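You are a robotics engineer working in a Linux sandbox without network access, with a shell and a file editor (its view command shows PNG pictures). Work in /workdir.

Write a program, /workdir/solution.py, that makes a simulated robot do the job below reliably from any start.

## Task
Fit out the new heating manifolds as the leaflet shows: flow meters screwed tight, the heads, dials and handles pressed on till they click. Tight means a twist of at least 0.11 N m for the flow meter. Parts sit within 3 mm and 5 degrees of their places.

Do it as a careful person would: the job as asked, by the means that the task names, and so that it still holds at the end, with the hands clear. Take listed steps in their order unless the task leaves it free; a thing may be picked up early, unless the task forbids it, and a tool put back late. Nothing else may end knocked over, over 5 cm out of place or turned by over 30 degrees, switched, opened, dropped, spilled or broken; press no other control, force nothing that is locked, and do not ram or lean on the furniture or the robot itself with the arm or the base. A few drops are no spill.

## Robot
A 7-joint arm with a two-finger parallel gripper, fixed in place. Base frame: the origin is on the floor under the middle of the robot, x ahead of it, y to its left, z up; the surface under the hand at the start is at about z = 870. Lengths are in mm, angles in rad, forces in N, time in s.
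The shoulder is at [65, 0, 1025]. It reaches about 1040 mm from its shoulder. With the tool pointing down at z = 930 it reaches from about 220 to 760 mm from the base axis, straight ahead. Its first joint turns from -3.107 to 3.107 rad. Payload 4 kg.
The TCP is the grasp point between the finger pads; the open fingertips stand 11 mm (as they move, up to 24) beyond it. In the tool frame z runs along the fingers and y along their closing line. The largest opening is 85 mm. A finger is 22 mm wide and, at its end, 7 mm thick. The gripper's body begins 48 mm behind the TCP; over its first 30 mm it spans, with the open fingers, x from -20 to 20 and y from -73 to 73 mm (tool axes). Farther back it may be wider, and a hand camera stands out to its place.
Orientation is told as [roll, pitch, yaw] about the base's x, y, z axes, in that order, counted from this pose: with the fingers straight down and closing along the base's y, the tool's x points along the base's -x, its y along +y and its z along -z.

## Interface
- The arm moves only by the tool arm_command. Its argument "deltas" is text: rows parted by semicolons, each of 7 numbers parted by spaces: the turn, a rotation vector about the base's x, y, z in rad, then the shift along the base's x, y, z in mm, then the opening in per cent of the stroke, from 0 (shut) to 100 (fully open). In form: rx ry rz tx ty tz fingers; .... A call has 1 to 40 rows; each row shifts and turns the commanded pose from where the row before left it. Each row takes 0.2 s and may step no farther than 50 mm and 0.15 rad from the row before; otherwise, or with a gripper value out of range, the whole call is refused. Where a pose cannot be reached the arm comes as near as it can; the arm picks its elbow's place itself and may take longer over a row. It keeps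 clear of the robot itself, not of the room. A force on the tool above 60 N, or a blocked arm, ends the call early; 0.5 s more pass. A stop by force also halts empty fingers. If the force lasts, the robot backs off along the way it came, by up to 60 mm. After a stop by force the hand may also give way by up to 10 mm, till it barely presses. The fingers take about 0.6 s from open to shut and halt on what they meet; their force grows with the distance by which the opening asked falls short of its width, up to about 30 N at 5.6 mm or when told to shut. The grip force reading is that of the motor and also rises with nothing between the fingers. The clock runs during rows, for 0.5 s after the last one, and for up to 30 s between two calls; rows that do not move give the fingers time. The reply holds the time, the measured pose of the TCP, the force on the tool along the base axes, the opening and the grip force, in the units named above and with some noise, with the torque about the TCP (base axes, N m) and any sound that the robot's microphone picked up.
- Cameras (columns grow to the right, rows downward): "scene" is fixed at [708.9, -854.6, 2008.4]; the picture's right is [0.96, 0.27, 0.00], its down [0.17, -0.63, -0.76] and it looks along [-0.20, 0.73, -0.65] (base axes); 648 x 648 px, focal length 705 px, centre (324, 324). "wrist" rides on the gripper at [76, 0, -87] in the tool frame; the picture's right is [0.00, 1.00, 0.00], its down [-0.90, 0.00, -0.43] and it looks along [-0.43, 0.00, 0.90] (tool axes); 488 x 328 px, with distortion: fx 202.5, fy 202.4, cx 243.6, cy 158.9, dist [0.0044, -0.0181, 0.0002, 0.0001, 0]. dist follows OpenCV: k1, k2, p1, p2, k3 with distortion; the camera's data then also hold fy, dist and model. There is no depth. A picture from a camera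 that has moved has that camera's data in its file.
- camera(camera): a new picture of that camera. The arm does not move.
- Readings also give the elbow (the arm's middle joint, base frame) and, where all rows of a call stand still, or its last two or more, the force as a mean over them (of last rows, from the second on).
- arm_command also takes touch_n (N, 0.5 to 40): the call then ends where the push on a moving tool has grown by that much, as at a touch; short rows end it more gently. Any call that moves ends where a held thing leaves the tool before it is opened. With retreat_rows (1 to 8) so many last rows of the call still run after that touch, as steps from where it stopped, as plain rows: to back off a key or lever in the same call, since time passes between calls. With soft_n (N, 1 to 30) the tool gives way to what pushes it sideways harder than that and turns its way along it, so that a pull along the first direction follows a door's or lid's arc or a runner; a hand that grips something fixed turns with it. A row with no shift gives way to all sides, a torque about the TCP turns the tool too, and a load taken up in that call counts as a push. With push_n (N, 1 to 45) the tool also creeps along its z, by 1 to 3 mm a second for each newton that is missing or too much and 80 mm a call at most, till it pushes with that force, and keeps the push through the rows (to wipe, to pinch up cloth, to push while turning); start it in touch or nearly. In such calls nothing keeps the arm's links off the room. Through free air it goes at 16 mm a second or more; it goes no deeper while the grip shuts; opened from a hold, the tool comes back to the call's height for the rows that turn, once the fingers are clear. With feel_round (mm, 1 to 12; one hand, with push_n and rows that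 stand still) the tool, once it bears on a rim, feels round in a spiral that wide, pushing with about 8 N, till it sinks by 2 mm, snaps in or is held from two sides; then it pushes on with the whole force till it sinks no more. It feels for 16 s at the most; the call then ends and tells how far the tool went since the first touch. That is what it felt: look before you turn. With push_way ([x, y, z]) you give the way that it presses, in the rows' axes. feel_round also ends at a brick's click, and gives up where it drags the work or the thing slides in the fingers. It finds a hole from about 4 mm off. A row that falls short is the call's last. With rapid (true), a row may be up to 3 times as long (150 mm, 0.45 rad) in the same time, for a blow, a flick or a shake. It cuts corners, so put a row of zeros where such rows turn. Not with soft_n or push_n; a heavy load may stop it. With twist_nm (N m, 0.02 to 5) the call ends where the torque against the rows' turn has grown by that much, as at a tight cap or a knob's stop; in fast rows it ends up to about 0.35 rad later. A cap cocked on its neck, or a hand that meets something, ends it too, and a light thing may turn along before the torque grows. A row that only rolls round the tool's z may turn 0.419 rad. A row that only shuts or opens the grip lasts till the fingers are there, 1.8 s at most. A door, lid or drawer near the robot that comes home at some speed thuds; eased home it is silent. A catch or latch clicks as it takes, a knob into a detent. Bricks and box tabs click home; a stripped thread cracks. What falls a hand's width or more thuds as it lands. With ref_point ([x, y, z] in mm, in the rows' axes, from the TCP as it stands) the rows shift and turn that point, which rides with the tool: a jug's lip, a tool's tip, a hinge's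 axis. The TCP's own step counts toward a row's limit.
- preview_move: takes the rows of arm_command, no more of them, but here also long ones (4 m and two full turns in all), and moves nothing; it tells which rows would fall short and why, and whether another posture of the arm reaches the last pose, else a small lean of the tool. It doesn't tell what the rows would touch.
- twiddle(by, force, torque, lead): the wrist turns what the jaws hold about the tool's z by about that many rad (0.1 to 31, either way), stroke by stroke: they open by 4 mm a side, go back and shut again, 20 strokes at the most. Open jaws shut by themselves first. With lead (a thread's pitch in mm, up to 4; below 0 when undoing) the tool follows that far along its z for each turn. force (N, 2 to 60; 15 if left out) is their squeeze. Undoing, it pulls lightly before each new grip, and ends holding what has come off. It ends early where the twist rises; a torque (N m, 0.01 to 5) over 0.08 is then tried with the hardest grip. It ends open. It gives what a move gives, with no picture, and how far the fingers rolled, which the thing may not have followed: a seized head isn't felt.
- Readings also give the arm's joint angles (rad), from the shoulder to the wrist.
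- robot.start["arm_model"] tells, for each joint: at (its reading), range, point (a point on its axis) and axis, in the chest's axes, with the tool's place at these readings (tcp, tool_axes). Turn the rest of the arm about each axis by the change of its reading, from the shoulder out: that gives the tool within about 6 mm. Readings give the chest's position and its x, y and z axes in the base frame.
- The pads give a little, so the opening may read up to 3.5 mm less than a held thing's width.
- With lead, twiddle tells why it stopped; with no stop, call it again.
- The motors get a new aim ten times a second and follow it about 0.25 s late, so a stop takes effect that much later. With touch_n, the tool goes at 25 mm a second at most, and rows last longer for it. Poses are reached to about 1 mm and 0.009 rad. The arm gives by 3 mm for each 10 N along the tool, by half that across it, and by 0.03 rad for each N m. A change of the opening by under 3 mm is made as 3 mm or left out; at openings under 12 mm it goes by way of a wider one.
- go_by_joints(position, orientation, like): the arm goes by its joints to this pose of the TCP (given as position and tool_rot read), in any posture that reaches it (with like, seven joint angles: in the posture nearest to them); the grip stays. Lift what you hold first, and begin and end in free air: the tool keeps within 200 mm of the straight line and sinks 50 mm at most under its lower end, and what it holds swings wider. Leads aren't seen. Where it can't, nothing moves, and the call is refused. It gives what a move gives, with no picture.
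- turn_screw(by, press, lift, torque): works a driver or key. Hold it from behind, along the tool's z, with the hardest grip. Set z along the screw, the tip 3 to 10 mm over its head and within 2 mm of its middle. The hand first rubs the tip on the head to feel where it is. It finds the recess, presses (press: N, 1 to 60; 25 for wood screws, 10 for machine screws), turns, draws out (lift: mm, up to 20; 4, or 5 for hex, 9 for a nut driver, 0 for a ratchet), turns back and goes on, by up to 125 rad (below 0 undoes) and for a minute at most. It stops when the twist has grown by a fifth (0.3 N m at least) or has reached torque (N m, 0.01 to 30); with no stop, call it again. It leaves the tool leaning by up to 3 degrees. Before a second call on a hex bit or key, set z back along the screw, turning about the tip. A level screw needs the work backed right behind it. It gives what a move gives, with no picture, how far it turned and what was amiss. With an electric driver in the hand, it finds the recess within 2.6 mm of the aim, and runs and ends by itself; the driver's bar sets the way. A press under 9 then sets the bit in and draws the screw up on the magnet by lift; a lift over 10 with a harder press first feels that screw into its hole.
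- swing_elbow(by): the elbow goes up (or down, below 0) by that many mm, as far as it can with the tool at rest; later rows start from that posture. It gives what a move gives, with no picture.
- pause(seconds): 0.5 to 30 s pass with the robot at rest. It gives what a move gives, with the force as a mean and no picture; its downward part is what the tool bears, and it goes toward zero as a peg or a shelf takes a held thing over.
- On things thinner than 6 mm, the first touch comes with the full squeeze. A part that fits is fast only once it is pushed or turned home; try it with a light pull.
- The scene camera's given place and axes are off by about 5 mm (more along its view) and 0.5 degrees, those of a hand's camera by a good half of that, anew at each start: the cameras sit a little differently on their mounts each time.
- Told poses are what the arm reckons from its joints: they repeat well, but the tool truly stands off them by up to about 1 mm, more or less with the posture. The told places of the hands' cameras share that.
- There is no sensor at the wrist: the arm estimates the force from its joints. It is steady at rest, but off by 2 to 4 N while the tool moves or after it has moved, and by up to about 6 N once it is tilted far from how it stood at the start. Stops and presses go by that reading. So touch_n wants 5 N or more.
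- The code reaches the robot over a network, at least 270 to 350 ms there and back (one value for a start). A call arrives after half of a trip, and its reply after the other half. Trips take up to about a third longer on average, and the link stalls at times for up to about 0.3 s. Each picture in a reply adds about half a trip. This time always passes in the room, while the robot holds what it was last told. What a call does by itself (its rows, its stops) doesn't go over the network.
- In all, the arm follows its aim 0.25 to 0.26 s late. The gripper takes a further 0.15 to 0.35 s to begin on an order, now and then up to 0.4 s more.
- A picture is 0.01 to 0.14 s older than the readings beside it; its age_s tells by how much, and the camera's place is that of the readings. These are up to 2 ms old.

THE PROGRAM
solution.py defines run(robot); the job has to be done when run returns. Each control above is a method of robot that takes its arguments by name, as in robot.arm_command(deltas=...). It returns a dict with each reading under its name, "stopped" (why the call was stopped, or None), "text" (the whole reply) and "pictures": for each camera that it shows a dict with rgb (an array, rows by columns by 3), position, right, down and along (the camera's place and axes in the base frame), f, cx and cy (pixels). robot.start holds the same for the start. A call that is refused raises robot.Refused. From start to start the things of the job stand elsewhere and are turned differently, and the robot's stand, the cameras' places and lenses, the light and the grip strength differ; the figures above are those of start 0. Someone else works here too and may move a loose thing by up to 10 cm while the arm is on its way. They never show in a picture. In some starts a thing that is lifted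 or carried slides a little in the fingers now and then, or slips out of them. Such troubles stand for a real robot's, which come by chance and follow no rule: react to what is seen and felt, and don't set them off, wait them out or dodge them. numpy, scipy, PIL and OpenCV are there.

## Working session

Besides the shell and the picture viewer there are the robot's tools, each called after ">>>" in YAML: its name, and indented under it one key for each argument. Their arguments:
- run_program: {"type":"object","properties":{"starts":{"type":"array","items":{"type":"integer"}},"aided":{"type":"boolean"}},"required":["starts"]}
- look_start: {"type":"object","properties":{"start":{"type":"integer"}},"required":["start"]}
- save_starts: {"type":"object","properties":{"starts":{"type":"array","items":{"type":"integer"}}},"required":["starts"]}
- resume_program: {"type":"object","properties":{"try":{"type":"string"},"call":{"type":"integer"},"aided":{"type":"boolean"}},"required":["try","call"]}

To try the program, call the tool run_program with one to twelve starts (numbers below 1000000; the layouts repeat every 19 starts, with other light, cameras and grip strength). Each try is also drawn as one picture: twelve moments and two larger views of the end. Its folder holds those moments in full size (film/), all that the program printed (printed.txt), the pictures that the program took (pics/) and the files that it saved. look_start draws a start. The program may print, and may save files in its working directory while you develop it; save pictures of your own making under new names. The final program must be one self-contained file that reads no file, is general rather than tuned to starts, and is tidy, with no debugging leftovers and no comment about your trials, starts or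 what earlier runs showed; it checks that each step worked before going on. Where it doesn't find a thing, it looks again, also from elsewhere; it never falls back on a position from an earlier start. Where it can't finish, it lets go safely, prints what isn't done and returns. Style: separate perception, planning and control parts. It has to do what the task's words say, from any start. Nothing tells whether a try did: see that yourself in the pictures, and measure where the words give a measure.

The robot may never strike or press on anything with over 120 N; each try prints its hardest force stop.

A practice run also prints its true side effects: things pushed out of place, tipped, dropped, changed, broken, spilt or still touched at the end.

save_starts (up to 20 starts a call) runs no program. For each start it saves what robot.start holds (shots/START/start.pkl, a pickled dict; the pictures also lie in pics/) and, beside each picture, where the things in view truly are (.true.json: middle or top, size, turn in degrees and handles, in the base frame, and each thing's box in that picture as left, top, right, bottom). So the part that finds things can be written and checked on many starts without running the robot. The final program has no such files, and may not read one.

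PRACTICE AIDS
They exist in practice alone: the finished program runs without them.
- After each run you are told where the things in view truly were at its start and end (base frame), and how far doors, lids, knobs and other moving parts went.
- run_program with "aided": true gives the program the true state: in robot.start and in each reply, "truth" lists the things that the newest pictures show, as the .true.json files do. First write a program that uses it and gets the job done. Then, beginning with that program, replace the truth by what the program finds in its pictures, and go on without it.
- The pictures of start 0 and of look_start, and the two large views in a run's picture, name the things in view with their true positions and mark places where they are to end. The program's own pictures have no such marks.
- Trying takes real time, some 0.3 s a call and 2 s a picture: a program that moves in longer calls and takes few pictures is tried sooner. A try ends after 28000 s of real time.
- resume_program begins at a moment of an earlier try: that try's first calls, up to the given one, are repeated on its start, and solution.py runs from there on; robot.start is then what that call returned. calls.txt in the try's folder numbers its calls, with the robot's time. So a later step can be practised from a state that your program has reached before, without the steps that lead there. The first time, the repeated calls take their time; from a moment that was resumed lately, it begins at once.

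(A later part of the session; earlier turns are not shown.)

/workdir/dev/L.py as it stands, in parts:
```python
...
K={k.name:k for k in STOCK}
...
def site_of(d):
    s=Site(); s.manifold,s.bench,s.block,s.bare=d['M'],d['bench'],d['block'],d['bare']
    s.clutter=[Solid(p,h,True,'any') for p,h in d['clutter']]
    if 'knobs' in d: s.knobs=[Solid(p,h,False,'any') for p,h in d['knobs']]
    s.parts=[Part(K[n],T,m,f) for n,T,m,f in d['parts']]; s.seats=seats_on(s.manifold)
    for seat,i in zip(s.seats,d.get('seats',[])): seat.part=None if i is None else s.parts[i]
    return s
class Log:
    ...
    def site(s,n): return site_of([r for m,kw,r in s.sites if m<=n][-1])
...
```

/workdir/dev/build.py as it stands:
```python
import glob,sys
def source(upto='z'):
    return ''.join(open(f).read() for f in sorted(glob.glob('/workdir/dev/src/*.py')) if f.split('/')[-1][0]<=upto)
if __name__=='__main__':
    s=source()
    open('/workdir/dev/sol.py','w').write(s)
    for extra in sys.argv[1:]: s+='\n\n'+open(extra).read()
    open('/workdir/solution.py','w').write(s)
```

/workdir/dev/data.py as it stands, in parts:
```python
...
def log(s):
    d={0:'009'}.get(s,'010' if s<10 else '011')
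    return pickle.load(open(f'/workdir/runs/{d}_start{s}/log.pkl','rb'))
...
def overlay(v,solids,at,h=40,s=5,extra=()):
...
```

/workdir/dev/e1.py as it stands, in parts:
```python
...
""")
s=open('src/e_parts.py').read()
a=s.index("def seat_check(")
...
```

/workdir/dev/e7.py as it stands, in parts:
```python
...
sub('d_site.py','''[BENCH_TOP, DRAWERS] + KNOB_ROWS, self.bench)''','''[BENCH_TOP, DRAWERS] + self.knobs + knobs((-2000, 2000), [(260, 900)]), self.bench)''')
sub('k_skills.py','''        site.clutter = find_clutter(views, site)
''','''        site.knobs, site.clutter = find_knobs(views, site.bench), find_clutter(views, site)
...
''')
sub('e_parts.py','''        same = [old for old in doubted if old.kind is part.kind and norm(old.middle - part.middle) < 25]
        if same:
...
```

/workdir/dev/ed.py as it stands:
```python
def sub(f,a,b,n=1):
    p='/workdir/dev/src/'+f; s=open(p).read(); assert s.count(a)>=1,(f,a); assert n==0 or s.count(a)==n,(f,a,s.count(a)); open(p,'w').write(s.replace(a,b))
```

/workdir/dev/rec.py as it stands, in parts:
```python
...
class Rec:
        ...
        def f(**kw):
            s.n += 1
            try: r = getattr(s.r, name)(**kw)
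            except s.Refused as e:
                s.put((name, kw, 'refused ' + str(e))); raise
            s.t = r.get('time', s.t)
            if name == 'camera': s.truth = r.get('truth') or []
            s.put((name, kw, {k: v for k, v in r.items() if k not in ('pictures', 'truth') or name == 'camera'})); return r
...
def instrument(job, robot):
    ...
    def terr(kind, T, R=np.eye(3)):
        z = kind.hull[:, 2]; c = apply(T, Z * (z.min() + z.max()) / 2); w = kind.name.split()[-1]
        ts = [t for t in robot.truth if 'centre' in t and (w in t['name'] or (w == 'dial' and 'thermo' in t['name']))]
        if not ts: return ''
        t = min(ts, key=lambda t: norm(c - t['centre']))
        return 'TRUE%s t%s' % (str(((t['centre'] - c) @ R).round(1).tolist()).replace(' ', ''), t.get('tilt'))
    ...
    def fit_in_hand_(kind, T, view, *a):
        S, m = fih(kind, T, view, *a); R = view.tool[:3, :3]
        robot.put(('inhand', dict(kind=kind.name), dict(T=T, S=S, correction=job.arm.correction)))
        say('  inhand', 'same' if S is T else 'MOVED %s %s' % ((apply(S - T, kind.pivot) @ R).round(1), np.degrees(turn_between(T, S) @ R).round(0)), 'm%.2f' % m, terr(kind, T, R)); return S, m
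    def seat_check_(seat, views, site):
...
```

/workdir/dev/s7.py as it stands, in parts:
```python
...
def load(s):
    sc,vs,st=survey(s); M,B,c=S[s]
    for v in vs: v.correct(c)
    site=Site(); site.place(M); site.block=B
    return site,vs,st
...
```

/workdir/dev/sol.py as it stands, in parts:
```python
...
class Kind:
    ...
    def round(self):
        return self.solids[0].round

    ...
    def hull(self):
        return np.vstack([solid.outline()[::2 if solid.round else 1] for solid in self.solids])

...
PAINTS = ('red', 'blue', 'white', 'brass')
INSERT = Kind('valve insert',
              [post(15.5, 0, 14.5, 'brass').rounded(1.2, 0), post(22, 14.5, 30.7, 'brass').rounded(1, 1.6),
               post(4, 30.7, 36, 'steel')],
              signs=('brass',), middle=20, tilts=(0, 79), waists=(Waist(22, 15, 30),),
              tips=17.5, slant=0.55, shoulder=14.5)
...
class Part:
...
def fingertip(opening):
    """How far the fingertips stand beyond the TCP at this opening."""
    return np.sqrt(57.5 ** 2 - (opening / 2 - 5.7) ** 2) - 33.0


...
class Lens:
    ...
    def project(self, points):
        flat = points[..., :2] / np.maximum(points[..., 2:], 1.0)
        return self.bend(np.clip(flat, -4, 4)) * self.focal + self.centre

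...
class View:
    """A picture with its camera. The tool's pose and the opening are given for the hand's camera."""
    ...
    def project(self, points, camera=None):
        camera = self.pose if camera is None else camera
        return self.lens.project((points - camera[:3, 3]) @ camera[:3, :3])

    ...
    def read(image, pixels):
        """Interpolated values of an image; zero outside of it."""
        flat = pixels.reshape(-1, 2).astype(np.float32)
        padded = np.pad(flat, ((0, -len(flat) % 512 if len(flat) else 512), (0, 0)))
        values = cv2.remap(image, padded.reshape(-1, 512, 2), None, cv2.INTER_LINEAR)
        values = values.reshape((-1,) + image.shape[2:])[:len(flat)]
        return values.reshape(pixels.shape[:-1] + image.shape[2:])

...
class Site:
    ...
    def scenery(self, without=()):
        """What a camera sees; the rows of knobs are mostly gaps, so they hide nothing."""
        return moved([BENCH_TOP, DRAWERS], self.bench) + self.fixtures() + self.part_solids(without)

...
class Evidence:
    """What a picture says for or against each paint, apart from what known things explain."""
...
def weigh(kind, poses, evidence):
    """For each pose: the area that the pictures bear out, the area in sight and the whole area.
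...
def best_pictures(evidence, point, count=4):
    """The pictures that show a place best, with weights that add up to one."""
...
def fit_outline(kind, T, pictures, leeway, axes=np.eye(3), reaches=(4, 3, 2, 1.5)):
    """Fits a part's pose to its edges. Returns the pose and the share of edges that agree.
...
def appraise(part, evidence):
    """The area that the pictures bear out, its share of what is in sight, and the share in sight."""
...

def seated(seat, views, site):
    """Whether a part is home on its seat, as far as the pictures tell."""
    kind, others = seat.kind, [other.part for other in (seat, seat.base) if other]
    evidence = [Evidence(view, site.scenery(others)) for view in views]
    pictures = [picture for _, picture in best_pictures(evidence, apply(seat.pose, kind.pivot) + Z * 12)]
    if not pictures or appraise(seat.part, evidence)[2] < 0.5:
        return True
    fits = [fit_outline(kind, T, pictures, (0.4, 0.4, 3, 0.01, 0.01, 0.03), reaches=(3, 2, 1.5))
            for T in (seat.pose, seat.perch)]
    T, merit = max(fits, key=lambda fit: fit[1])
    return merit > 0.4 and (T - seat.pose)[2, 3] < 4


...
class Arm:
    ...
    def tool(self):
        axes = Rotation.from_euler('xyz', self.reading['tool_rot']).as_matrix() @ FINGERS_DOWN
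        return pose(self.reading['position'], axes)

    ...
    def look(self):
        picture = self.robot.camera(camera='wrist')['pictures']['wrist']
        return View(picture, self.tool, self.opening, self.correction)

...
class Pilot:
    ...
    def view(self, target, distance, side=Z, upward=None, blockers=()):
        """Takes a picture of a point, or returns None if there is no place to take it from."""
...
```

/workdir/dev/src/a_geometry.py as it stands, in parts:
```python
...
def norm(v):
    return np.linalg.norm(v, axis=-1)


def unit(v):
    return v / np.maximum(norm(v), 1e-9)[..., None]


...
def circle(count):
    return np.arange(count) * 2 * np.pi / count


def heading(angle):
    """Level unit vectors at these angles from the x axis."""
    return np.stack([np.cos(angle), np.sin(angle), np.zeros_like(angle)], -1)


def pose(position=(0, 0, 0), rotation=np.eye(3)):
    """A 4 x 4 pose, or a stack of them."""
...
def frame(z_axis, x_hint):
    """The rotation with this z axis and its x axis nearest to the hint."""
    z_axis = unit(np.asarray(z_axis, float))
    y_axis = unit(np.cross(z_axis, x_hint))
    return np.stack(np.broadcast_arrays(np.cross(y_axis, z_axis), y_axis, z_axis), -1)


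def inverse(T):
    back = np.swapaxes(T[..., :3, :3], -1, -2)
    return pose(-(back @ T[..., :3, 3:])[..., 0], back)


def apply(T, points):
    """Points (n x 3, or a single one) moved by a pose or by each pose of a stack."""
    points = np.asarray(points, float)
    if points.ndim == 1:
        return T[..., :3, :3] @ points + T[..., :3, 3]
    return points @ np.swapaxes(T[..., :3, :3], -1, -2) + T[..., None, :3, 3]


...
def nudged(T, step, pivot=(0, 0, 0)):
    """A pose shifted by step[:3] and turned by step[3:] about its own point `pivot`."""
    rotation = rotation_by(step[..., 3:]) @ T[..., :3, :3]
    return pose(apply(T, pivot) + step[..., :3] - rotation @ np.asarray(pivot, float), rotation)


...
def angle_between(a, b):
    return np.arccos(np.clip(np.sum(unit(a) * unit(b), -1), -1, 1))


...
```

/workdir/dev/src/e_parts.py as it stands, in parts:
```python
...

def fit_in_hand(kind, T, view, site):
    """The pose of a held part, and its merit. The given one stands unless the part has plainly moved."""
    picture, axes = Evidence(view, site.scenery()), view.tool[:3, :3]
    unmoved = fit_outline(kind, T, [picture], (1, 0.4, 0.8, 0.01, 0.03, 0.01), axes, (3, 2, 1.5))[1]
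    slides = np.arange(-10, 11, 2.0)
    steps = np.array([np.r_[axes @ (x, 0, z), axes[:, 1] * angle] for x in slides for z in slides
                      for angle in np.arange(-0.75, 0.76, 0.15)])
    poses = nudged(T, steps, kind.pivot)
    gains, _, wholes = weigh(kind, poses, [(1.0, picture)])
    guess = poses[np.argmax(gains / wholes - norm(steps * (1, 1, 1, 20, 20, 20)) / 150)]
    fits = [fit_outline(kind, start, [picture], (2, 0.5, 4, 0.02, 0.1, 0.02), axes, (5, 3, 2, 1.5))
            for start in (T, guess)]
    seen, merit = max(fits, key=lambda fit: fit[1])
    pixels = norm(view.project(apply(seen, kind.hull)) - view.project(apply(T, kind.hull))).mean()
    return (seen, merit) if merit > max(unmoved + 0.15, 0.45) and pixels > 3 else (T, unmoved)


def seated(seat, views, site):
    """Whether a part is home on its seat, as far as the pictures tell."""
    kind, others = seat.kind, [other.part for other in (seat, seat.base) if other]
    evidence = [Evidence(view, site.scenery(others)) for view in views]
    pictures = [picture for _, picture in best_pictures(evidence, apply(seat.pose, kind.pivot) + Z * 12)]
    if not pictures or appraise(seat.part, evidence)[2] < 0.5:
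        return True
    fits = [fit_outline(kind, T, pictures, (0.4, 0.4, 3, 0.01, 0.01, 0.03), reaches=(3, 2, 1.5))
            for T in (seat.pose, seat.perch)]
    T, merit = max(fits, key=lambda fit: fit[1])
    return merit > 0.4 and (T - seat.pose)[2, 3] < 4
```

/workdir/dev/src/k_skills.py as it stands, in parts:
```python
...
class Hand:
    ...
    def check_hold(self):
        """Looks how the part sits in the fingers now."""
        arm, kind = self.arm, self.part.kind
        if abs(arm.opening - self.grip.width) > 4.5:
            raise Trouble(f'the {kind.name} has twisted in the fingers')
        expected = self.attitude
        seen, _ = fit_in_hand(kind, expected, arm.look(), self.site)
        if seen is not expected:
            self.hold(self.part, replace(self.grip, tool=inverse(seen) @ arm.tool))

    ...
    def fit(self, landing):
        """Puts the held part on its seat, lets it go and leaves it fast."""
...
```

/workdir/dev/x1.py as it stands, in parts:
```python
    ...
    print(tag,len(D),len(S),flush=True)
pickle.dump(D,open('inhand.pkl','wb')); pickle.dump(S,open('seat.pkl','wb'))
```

View /workdir/dev/a.png

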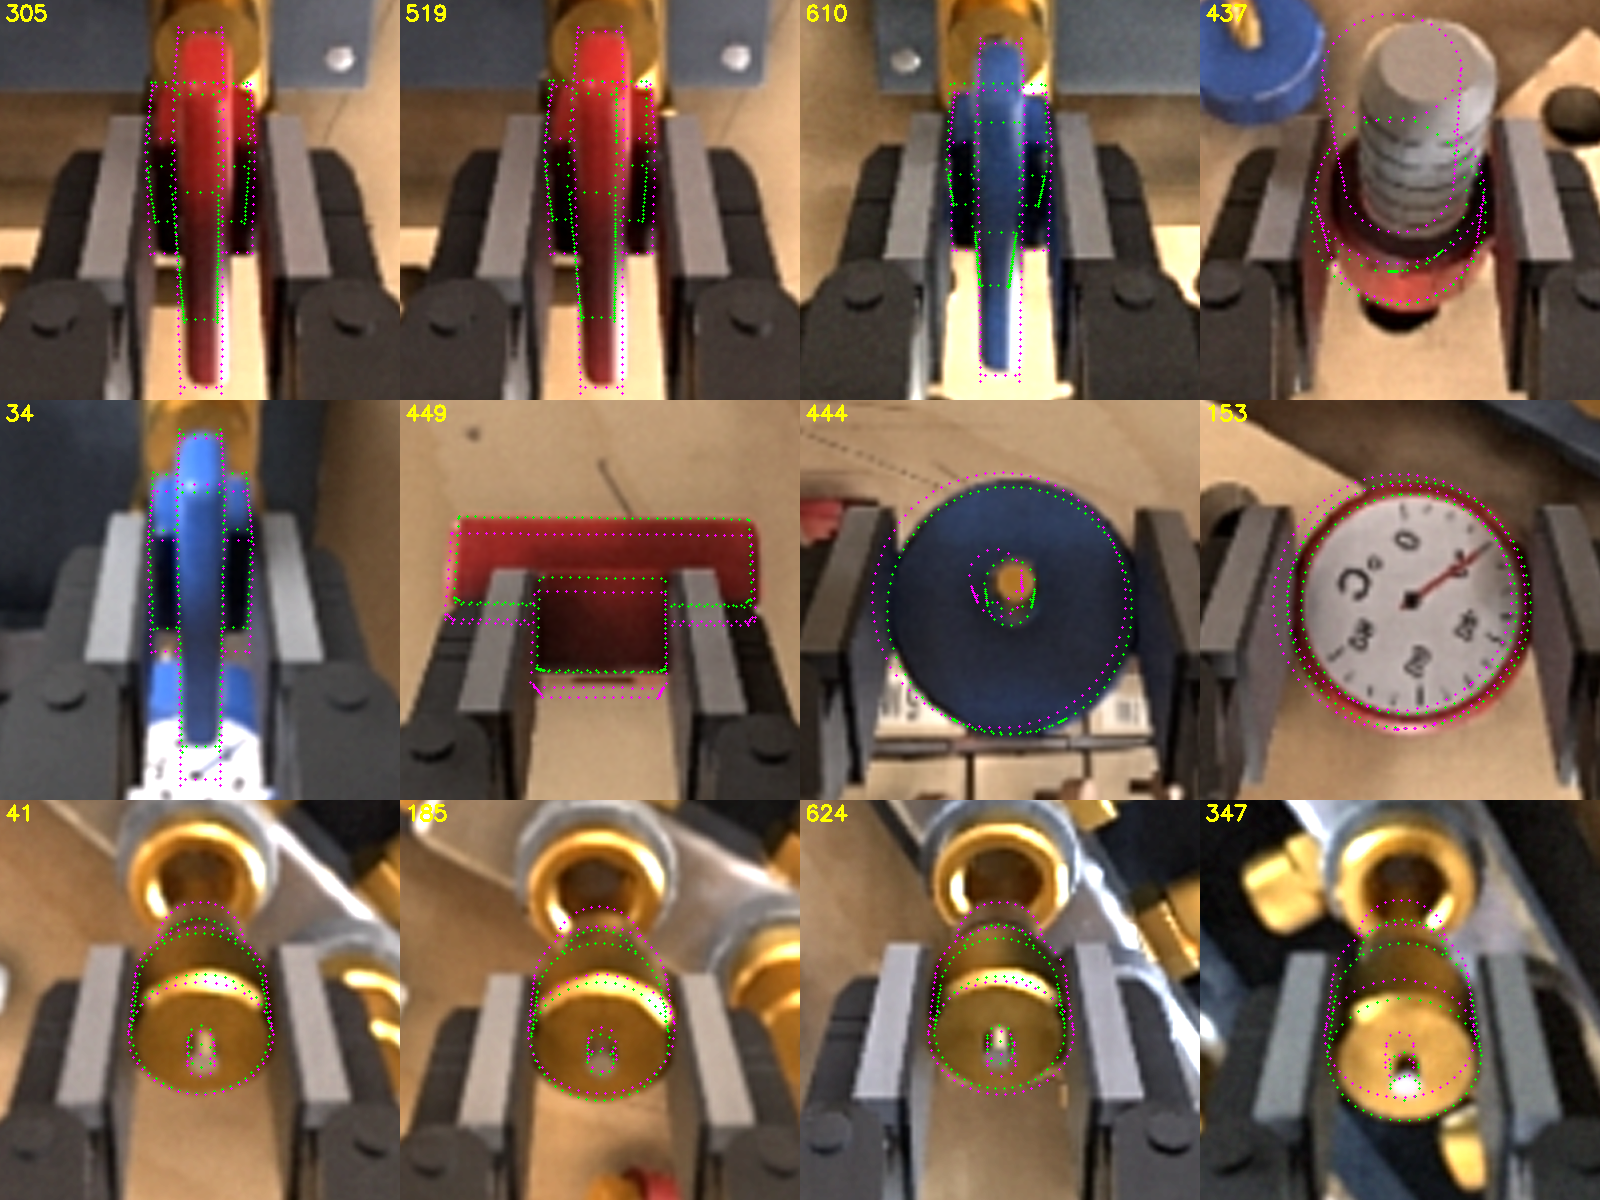

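```bash
cd /workdir/dev; export OMP_NUM_THREADS=1; cat > x6.py <<'E'
from L import *
import sol
D=pickle.load(open('inhand.pkl','rb'))
def tr(kind,T,truth):
    z=kind.hull[:,2]; c=apply(T,Z*(z.min()+z.max())/2); w=kind.name.split()[-1]
    ts=[t for t in (truth or []) if 'centre' in t and (w in t['name'] or (w=='dial' and 'thermo' in t['name']))]
    t=min(ts,key=lambda t:norm(c-t['centre'])); return t['centre']-c,t.get('tilt')
def cand(kind,T,view,site):
    picture, axes = Evidence(view, site.scenery()), view.tool[:3, :3]
    pads = apply(view.tool, Z * (fingertip(view.opening) - 8))
    down = unit(-Z + axes[:, 1] * axes[2, 1])
    axes = frame(down, np.cross(axes[:, 1], down))
    steps = np.array([np.r_[down * slide, axes[:, 1] * angle] for slide in np.arange(-2, 15, 2.0) for angle in np.arange(-0.75, 0.76, 0.075)])
    poses = nudged(T, steps, apply(inverse(T), pads))
    gains = weigh(kind, poses, [(1.0, picture)])[0]
    whole = weigh(kind, poses[:2]*0+T, [(1.0, picture)])[2,0]
    guess = poses[np.argmax(gains / whole - norm(steps * (1, 1, 1, 20, 20, 20)) / 150)]
    fits=[fit_outline(kind, T, [picture], (1.2, 0.8, 1.2, 0.01, 0.03, 0.01), axes, (3, 2, 1.5))]
    fits += [fit_outline(kind, start, [picture], (0.7, 0.8, 4, 0.02, 0.1, 0.02), axes, (5, 3, 2, 1.5)) for start in (T, guess)]
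    out=[]
    for S,m in fits:
        g,s,w=weigh(kind,S[None],[(1.0,picture)])[:,0]
        out.append((S,m,g,s,w,norm(view.project(apply(S, kind.hull)) - view.project(apply(T, kind.hull))).mean()))
    return out
rng=np.random.default_rng(0); R=[]
for i,d in enumerate(D):
    if i%2!=int(sys.argv[1]): continue
    kind=K[d['kind']]; v=View(*d['pic'],d['corr']); site=site_of(d['site'])
    site.parts=[p for p in site.parts if p.fitted or p.kind is not kind]
    T=d['T']; e,tilt=tr(kind,T,d['truth'])
    tl=np.degrees(angle_between(T[:3,2],Z))
    clean=norm(e)<3 and abs(tl-tilt)<4
    R.append(dict(i=i,kind=kind.name,mode='real',T=T,true=T if clean else None,e=e,tilt=tilt,c=cand(kind,T,v,site),tool=v.tool))
    if clean:
        pads=apply(v.tool,Z*(fingertip(v.opening)-8)); y=v.tool[:3,1]
        s,a=[(rng.uniform(4,10),rng.normal()*0.06),(rng.uniform(0,5),rng.choice([-1,1])*rng.uniform(.2,.6))][i//2%2]
        E=nudged(T,np.r_[Z*s,y*a],apply(inverse(T),pads))
        R.append(dict(i=i,kind=kind.name,mode=['slide','turn'][i//2%2],T=E,true=T,c=cand(kind,E,v,site),tool=v.tool))
pickle.dump(R,open('ih%s.pkl'%sys.argv[1],'wb'))
E
time (python x6.py 0 & python x6.py 1; wait); grep -n "def nudged" -A12 src/a_geometry.py; grep -n "def frame" -A8 src/a_geometry.py
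```

```text
93:def nudged(T, step, pivot=(0, 0, 0)):
94-    """A pose shifted by step[:3] and turned by step[3:] about its own point `pivot`."""
95-    rotation = rotation_by(step[..., 3:]) @ T[..., :3, :3]
96-    return pose(apply(T, pivot) + step[..., :3] - rotation @ np.asarray(pivot, float), rotation)
97-
98-
99-def turn_between(a, b):
100-    """The rotation vector, in base axes, that takes pose a to pose b."""
101-    change = b[..., :3, :3] @ np.swapaxes(a[..., :3, :3], -1, -2)
102-    return Rotation.from_matrix(change.reshape(-1, 3, 3)).as_rotvec().reshape(change.shape[:-1])
103-
104-
105-def yaw_of(T):
69:def frame(z_axis, x_hint):
70-    """The rotation with this z axis and its x axis nearest to the hint."""
71-    z_axis = unit(np.asarray(z_axis, float))
72-    y_axis = unit(np.cross(z_axis, x_hint))
73-    return np.stack(np.broadcast_arrays(np.cross(y_axis, z_axis), y_axis, z_axis), -1)
74-
75-
76-def inverse(T):
77-    back = np.swapaxes(T[..., :3, :3], -1, -2)
real	1m1.240s
user	1m44.640s
sys	0m13.908s
```

```bash
cd /workdir/dev; export OMP_NUM_THREADS=1; cat > x7.py <<'E'
from L import *
R=pickle.load(open('ih0.pkl','rb'))+pickle.load(open('ih1.pkl','rb'))
def decide(c,dm,dg,px,mm):
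    S0,m0,g0,s0,w0,_=c[0]
    best=max(c[1:],key=lambda f:f[1]+f[2]/s0)
    S,m,g,s,w,p=best
    return (S if m>max(m0+dm,mm) and (g-g0)/s0>dg and p>px else None),(m0,m,(g-g0)/s0,p)
def err(kind,A,B):
    d=apply(A-B,np.zeros(3)); return norm(d[:2]),abs(d[2]),np.degrees(angle_between(A[:3,2],B[:3,2]))
for prm in [(0.15,-9,3,.45),(0.15,0,3,.45),(0.15,0.05,3,.45),(0.1,0.05,3,.45),(0.2,0.05,3,.45),(0.2,0.1,3,.5),(0.1,0.1,3,.45),(0.15,0.05,4,.45)]:
    fp=[];line=''
    for mode in ('real','slide','turn'):
        rs=[r for r in R if r['mode']==mode and r['true'] is not None]; det=good=bad=0
        for r in rs:
            S,info=decide(r['c'],*prm); kind=K[r['kind']]
            if S is None: continue
            e=err(kind,S,r['true']); det+=1
            ok=e[0]<3.5 and e[1]<3.5 and e[2]<8; good+=ok
            e0=err(kind,r['T'],r['true'])
            bad+=(not ok) and e[0]/3+e[1]/3+e[2]/8>e0[0]/3+e0[1]/3+e0[2]/8
            if mode=='real' and not ok: fp.append(r['i'])
        line+=' | %s n%d det%d good%d worse%d'%(mode,len(rs),det,good,bad)
    print(prm,line,fp)
prm=(0.15,0.05,3,.45)
for kind in ('insert','head','meter','dial','handle'):
    for mode in ('slide','turn'):
        rs=[r for r in R if r['mode']==mode and kind in r['kind']]; es=[]
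        for r in rs:
            S,info=decide(r['c'],*prm); es.append((S is not None,)+err(0,r['T'] if S is None else S,r['true']))
        es=np.array(es); print(kind,mode,len(rs),'det',es[:,0].mean().round(2),'ok',np.mean((es[:,1]<3.5)&(es[:,2]<3.5)&(es[:,3]<8)).round(2))
for r in R:
    if r['mode']=='real':
        S,info=decide(r['c'],*prm)
        if S is not None: print(r['i'],r['kind'],np.round(info,2),'true',r['e'].round(1),r['tilt'],'est',apply(S-r['T'],K[r['kind']].pivot).round(1),np.degrees(angle_between(S[:3,2],Z)).round())
E
python x7.py
```

```text
(0.15, -9, 3, 0.45)  | real n607 det7 good3 worse4 | slide n303 det241 good206 worse23 | turn n304 det233 good195 worse6 [214, 624, 183, 559]
(0.15, 0, 3, 0.45)  | real n607 det6 good3 worse3 | slide n303 det236 good201 worse23 | turn n304 det228 good191 worse6 [214, 183, 559]
(0.15, 0.05, 3, 0.45)  | real n607 det6 good3 worse3 | slide n303 det228 good194 worse22 | turn n304 det221 good187 worse6 [214, 183, 559]
(0.1, 0.05, 3, 0.45)  | real n607 det6 good3 worse3 | slide n303 det241 good203 worse24 | turn n304 det230 good193 worse7 [214, 183, 559]
(0.2, 0.05, 3, 0.45)  | real n607 det3 good3 worse0 | slide n303 det211 good178 worse21 | turn n304 det207 good179 worse6 []
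(0.2, 0.1, 3, 0.5)  | real n607 det1 good1 worse0 | slide n303 det201 good169 worse20 | turn n304 det192 good167 worse4 []
(0.1, 0.1, 3, 0.45)  | real n607 det5 good2 worse3 | slide n303 det227 good189 worse24 | turn n304 det214 good180 worse5 [214, 183, 559]
(0.15, 0.05, 4, 0.45)  | real n607 det3 good2 worse1 | slide n303 det220 good187 worse22 | turn n304 det216 good184 worse6 [214]
insert slide 35 det 0.74 ok 0.29
insert turn 38 det 0.34 ok 0.03
head slide 81 det 0.75 ok 0.74
head turn 76 det 0.88 ok 0.88
meter slide 111 det 0.8 ok 0.76
meter turn 112 det 0.8 ok 0.72
dial slide 33 det 0.61 ok 0.58
dial turn 30 det 0.93 ok 0.87
handle slide 43 det 0.74 ok 0.49
handle turn 48 det 0.48 ok 0.27
34 blue handle [0.51 0.71 0.34 5.76] true [-0.5 -1.5 -7. ] 5 est [ 0.  -1.2 -5.1] 11.0
100 valve insert [0.39 0.56 0.26 3.81] true [-0.7 -1.7 -3.5] 5 est [ 0.3 -0.1 -2.5] 10.0
214 valve insert [ 0.44  0.61  0.36 11.31] true [ 0.8  0.7 -1.1] 1 est [ -6.6   0.3 -11.7] 37.0
434 flow meter [0.47 0.71 0.06 3.11] true [-0.2 -1.7 -0.3] 1 est [-1.6 -0.6 -0.2] 3.0
520 red handle [ 0.58  0.75  0.34 11.41] true [1.2 9.8 5.7] 28 est [ 0.5 -0.2 -1.8] 28.0
612 blue handle [ 0.27  0.58  0.53 13.45] true [ 10.2 -10.2  -3.3] 63 est [  0.6  -0.3 -15.1] 1.0
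157 valve insert [0.2  0.76 0.14 4.01] true [ 0.1  0.1 -0.7] 0 est [-1.9 -0.2  2.5] 6.0
183 valve insert [0.39 0.57 0.15 3.28] true [-0.6  0.3  0.1] 0 est [0.2 0.3 3.4] 8.0
437 flow meter [0.2  0.48 0.26 4.22] true [-0.2 -1.7 -0.6] 3 est [-1.5 -1.1 -3.1] 4.0
559 valve insert [0.4  0.58 0.14 3.94] true [-0.5 -0.1 -0. ] 1 est [ 1.1  0.3 -0.2] 14.0
```

```bash
cd /workdir/dev; export OMP_NUM_THREADS=1; python - <<'E'
from ed import sub
sub('e_parts.py',open('src/e_parts.py').read().split('def fit_in_hand')[1].split('def seated')[0],'''(kind, T, view, site):
    """The pose of a held part. The given one stands unless the part has plainly slid or turned.

    One picture tells little of depth, so the part is taken to slide downward only.
    """
    picture, across = Evidence(view, site.scenery()), view.tool[:3, 1]
    down = unit(across * across[2] - Z)
    axes, pads = frame(down, np.cross(across, down)), apply(view.tool, Z * (fingertip(view.opening) - 8))
    steps = np.array([np.r_[down * slide, across * angle] for slide in np.arange(-2, 15, 2.0)
                      for angle in np.linspace(-0.75, 0.75, 21)])
    poses = nudged(T, steps, apply(inverse(T), pads))
    gains, _, wholes = weigh(kind, poses, [(1.0, picture)])
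    guess = poses[np.argmax(gains / wholes.mean() - norm(steps * (1, 1, 1, 20, 20, 20)) / 150)]
    fits = [fit_outline(kind, T, [picture], (1.2, 0.8, 1.2, 0.01, 0.03, 0.01), axes, (3, 2, 1.5))]
    fits += [fit_outline(kind, start, [picture], (0.7, 0.8, 4, 0.02, 0.1, 0.02), axes, (5, 3, 2, 1.5))
             for start in (T, guess)]
    gains, areas, _ = np.hstack([weigh(kind, fit[None], [(1.0, picture)]) for fit, _ in fits])
    merits, shares = np.array([merit for _, merit in fits]), gains / (areas[0] + 1)
    best = 1 + np.argmax((merits + shares)[1:])
    seen = fits[best][0]
    pixels = norm(view.project(apply(seen, kind.hull)) - view.project(apply(T, kind.hull))).mean()
    plain = merits[best] > max(merits[0] + 0.15, 0.45) and shares[best] > shares[0] + 0.05 and pixels > 3
    return seen if plain else T


''')
sub('k_skills.py','''        seen, _ = fit_in_hand(kind, expected, arm.look(), self.site)
        if seen is not expected:''','''        seen = expected if kind is INSERT else fit_in_hand(kind, expected, arm.look(), self.site)
        if seen is not expected:''')
sub('k_skills.py','''"""Looks how the part sits in the fingers now."""''','''"""Looks how the part sits in the fingers now. An insert does not stand out against its port."""''')
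s=open('rec.py').read()
s=s.replace("S, m = fih(kind, T, view, *a); R","S = fih(kind, T, view, *a); R").replace("'m%.2f' % m, terr(kind, T, R)); return S, m","terr(kind, T, R)); return S")
open('rec.py','w').write(s)
E
python build.py rec.py
cat > x8.py <<'E'
from L import *
S=pickle.load(open('seat.pkl','rb'))
def feats(seat,v):
    ring=np.vstack([heading(circle(16))*r for r in (4.5,6.5,8.5)])+Z*30.7
    P=apply(seat.pose,ring); px=v.project(P)
    sight=v.read(v.open_sight,px).mean()
    br=v.read(v.paints,px)[:,3]; rgb=v.read(v.smooth,px); li=np.log(rgb[:,0]+4)
    y=np.log(rgb[:,1]+4)-np.log(rgb[:,2]+4)
    return sight,br.mean(),np.subtract(*np.percentile(li,[85,15])),np.median(li),np.subtract(*np.percentile(y,[85,15]))
pos=[];neg=[];ims=[];imn=[]
for i,d in enumerate(S):
    if d['seat']>3 or len(d['pics'])>1: continue
    site=site_of(d['site']); v=View(*d['pics'][0],d['corr'])
    f=feats(site.seats[d['seat']],v)
    (neg if (d['tag'],d['n'])==('19_8',184) else pos).append(f+(i,))
    im=overlay(v,[],apply(site.seats[d['seat']].pose,Z*20),28,2); cv2.putText(im,'%d'%i,(2,12),0,.4,(0,255,0),1); ims.append(im)
    for k in range(d['seat']+1,4):
        f=feats(site.seats[k],v)
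        if f[0]>.9 and norm(site.seats[k].pose[:3,3]-v.eye)<230:
            neg.append(f+(i,)); im=overlay(v,[],apply(site.seats[k].pose,Z*20),28,2); imn.append(im)
np.set_printoptions(precision=2,suppress=True)
print(len(pos),len(neg))
for A in (pos,neg): print(np.percentile(np.array(A),[0,2,10,50,90,98,100],axis=0))
print([n for n in neg if S[n[-1]]['tag']=='19_8' and S[n[-1]]['n']==184])
ims=ims[:70]+imn[::3][:42]; n=14
while len(ims)%n: ims.append(ims[0]*0)
cv2.imwrite('/workdir/dev/a.png',np.vstack([np.hstack(ims[i:i+n]) for i in range(0,len(ims),n)]))
E
python x8.py
```

```text
76 68
[[  1.     0.18   0.04   4.15   0.06   0.  ]
 [  1.     0.23   0.04   4.29   0.07   1.5 ]
 [  1.     0.49   0.06   4.41   0.1   35.5 ]
 [  1.     0.84   0.1    4.84   0.17 283.5 ]
 [  1.     0.95   0.17   5.25   0.23 490.5 ]
 [  1.     0.97   0.29   5.41   0.35 545.  ]
 [  1.     0.99   0.42   5.51   0.46 547.  ]]
[[  0.94   0.03   0.17   3.65   0.19   1.  ]
 [  0.99   0.03   0.29   3.72   0.22   1.34]
 [  1.     0.18   0.91   3.91   0.47  25.7 ]
 [  1.     0.46   1.13   4.4    0.65 270.  ]
 [  1.     0.65   1.66   4.8    1.22 498.1 ]
 [  1.     0.73   2.2    4.98   1.49 545.  ]
 [  1.     0.75   2.27   5.04   1.58 546.  ]]
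[(np.float64(1.0), np.float32(0.6028892), np.float64(1.2334747314453125), np.float32(4.430482), np.float64(0.4181538462638854), 545), (np.float64(1.0), np.float32(0.39478704), np.float64(1.0941670775413512), np.float32(4.294848), np.float64(0.44031078815460206), 545), (np.float64(1.0), np.float32(0.46428314), np.float64(1.1364299178123471), np.float32(4.544536), np.float64(0.651672613620758), 545)]
```

View /workdir/dev/a.png

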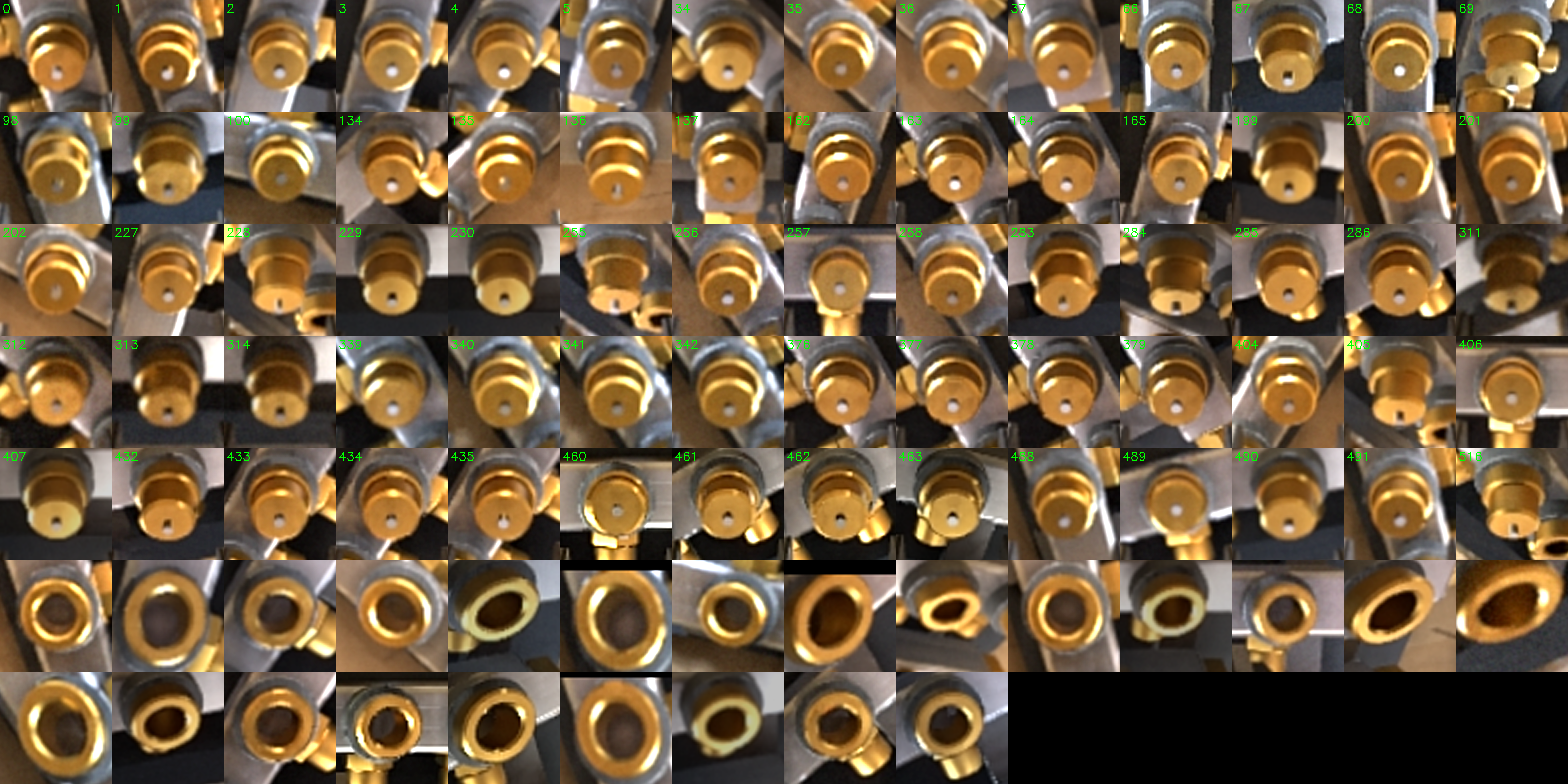

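```bash
cd /workdir/dev; export OMP_NUM_THREADS=1; python - <<'E'
from ed import sub
sub('e_parts.py','''def seated(seat, views, site):''','''def plugged(seat, view):
    """Whether an insert's even brass top shows on its seat, rather than the port's rim and bore."""
    face = np.vstack([heading(circle(16)) * radius for radius in (4.5, 6.5, 8.5)]) + Z * 30.7
    pixels = view.project(apply(seat.pose, face))
    bright, dim = np.percentile(view.read(view.smooth, pixels)[:, 0] + 4, (85, 15))
    return bright < 1.75 * dim and view.read(view.paints, pixels)[:, PAINTS.index('brass')].mean() > 0.12


def seated(seat, views, site):''')
sub('e_parts.py','''        return True
    fits = [fit_outline(kind, T, pictures, (0.4''','''        return True
    if kind is INSERT and not any(plugged(seat, picture.view) for picture in pictures):
        return False
    fits = [fit_outline(kind, T, pictures, (0.4''')
E
python build.py rec.py
cat > x9.py <<'E'
from L import *
import sol, collections
S=pickle.load(open('seat.pkl','rb'))
C=collections.Counter()
def info(seat,views,site):
    kind, others = seat.kind, [other.part for other in (seat, seat.base) if other]
    evidence = [Evidence(view, site.scenery(others)) for view in views]
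    pictures = [picture for _, picture in best_pictures(evidence, apply(seat.pose, kind.pivot) + Z * 12)]
    ap=appraise(seat.part, evidence)
    if not pictures or ap[2]<.5: return None
    fits = [fit_outline(kind, T, pictures, (0.4, 0.4, 3, 0.01, 0.01, 0.03), reaches=(3, 2, 1.5)) for T in (seat.pose, seat.perch)]
    T, merit = max(fits, key=lambda fit: fit[1])
    return merit,(T-seat.pose)[2,3],ap[1],ap[2],seated(seat,views,site)
R=collections.defaultdict(list)
for i,d in enumerate(S):
    if i%2!=int(sys.argv[1]): continue
    site=site_of(d['site']); vs=[View(*p,d['corr']) for p in d['pics']]; k=d['seat']; seat=site.seats[k]
    nm=seat.kind.name.split()[-1]
    f=info(seat,vs,site)
    R[nm,'pos%d'%len(vs)].append((i,)+(f or (np.nan,)*5))
    if len(vs)==1:
        for s in site.seats[k+1:]:
            if s.vacant and (s.kind is seat.kind or (k>=12 and s.kind.name[-4:]==seat.kind.name[-4:])):
                s.part=Part(s.kind,s.pose,1,True); site.parts.append(s.part)
                f=info(s,vs,site); site.parts.pop(); s.part=None
                if f: R[nm,'neg'].append((i,)+f)
                break
pickle.dump(dict(R),open('se%s.pkl'%sys.argv[1],'wb'))
E
(python x9.py 0 & python x9.py 1; wait); python - <<'E'
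import pickle,numpy as np
np.set_printoptions(precision=2,suppress=True,linewidth=150)
A,B=[pickle.load(open('/workdir/dev/se%d.pkl'%i,'rb')) for i in (0,1)]
for k in sorted(set(A)|set(B)):
    a=np.array(A.get(k,[])+B.get(k,[]),float); u=np.isnan(a[:,1]); b=a[~u]
    print(k,len(a),'unseen',u.sum(),'accept',b[:,5].sum(),'merit',np.percentile(b[:,1],[0,5,50,95,100]),'dz',np.percentile(b[:,2],[0,50,95,100]),'share',np.percentile(b[:,3],[0,5,50,95,100]), b[b[:,5]==(k[1]=='neg'),0].astype(int)[:8])
E
```

```text
('dial', 'neg') 18 unseen 0 accept 0.0 merit [0.05 0.06 0.08 0.11 0.12] dz [-1.81  3.7   7.37  7.41] share [-0.84 -0.82 -0.72 -0.6  -0.52] []
('dial', 'pos1') 38 unseen 0 accept 38.0 merit [0.85 0.91 0.95 0.98 1.  ] dz [-0.47  1.41  2.24  2.72] share [0.32 0.32 0.5  0.67 0.68] []
('dial', 'pos4') 46 unseen 0 accept 46.0 merit [0.65 0.77 0.94 0.98 0.99] dz [-0.27  0.59  1.16  1.82] share [0.4  0.43 0.55 0.62 0.65] []
('handle', 'neg') 19 unseen 0 accept 0.0 merit [0.04 0.04 0.06 0.11 0.13] dz [-2.36 -0.5   6.77  7.04] share [-0.95 -0.95 -0.95 -0.95 -0.95] []
('handle', 'pos1') 37 unseen 0 accept 37.0 merit [0.56 0.67 0.82 0.9  0.91] dz [-1.69  0.22  1.45  1.88] share [0.5  0.55 0.83 0.91 0.93] []
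('handle', 'pos4') 44 unseen 0 accept 44.0 merit [0.59 0.68 0.77 0.86 0.88] dz [-2.16 -0.67  0.82  1.24] share [0.46 0.52 0.68 0.84 0.88] []
('head', 'neg') 55 unseen 0 accept 0.0 merit [0.03 0.03 0.14 0.24 0.25] dz [-3.58  0.    6.05  6.19] share [-0.77 -0.74 -0.52 -0.39 -0.37] []
('head', 'pos1') 75 unseen 0 accept 74.0 merit [0.52 0.7  0.82 0.9  0.93] dz [-2.64 -0.59  0.46  8.15] share [0.15 0.29 0.4  0.51 0.56] [70]
('head', 'pos4') 90 unseen 0 accept 89.0 merit [0.62 0.74 0.83 0.92 0.97] dz [-1.97 -0.77  2.58  7.12] share [0.33 0.37 0.45 0.54 0.55] [86]
('insert', 'neg') 43 unseen 0 accept 0.0 merit [0.07 0.11 0.3  0.68 0.78] dz [-4.5  -1.44  2.79  3.61] share [-0.62 -0.56 -0.34 -0.15 -0.13] []
('insert', 'pos1') 77 unseen 0 accept 76.0 merit [0.43 0.59 0.75 0.84 0.86] dz [-1.73  0.19  1.43  1.93] share [-0.28 -0.22  0.    0.18  0.23] [545]Traceback (most recent call last):
  File "<stdin>", line 6, in <module>
    return _quantile_unchecked(
        a, q, axis, out, overwrite_input, method, keepdims, weights)
    return _ureduce(a,
                    func=_quantile_ureduce_func,
    ...<5 lines>...
                    overwrite_input=overwrite_input,
                    method=method)
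    r = func(a, **kwargs)
    result = _quantile(arr,
                       quantiles=q,
    ...<2 lines>...
                       out=out,
                       weights=wgt)
    slices_having_nans = np.isnan(arr[-1, ...])
                                  ~~~^^^^^^^^^
IndexError: index -1 is out of bounds for axis 0 with size 0
```

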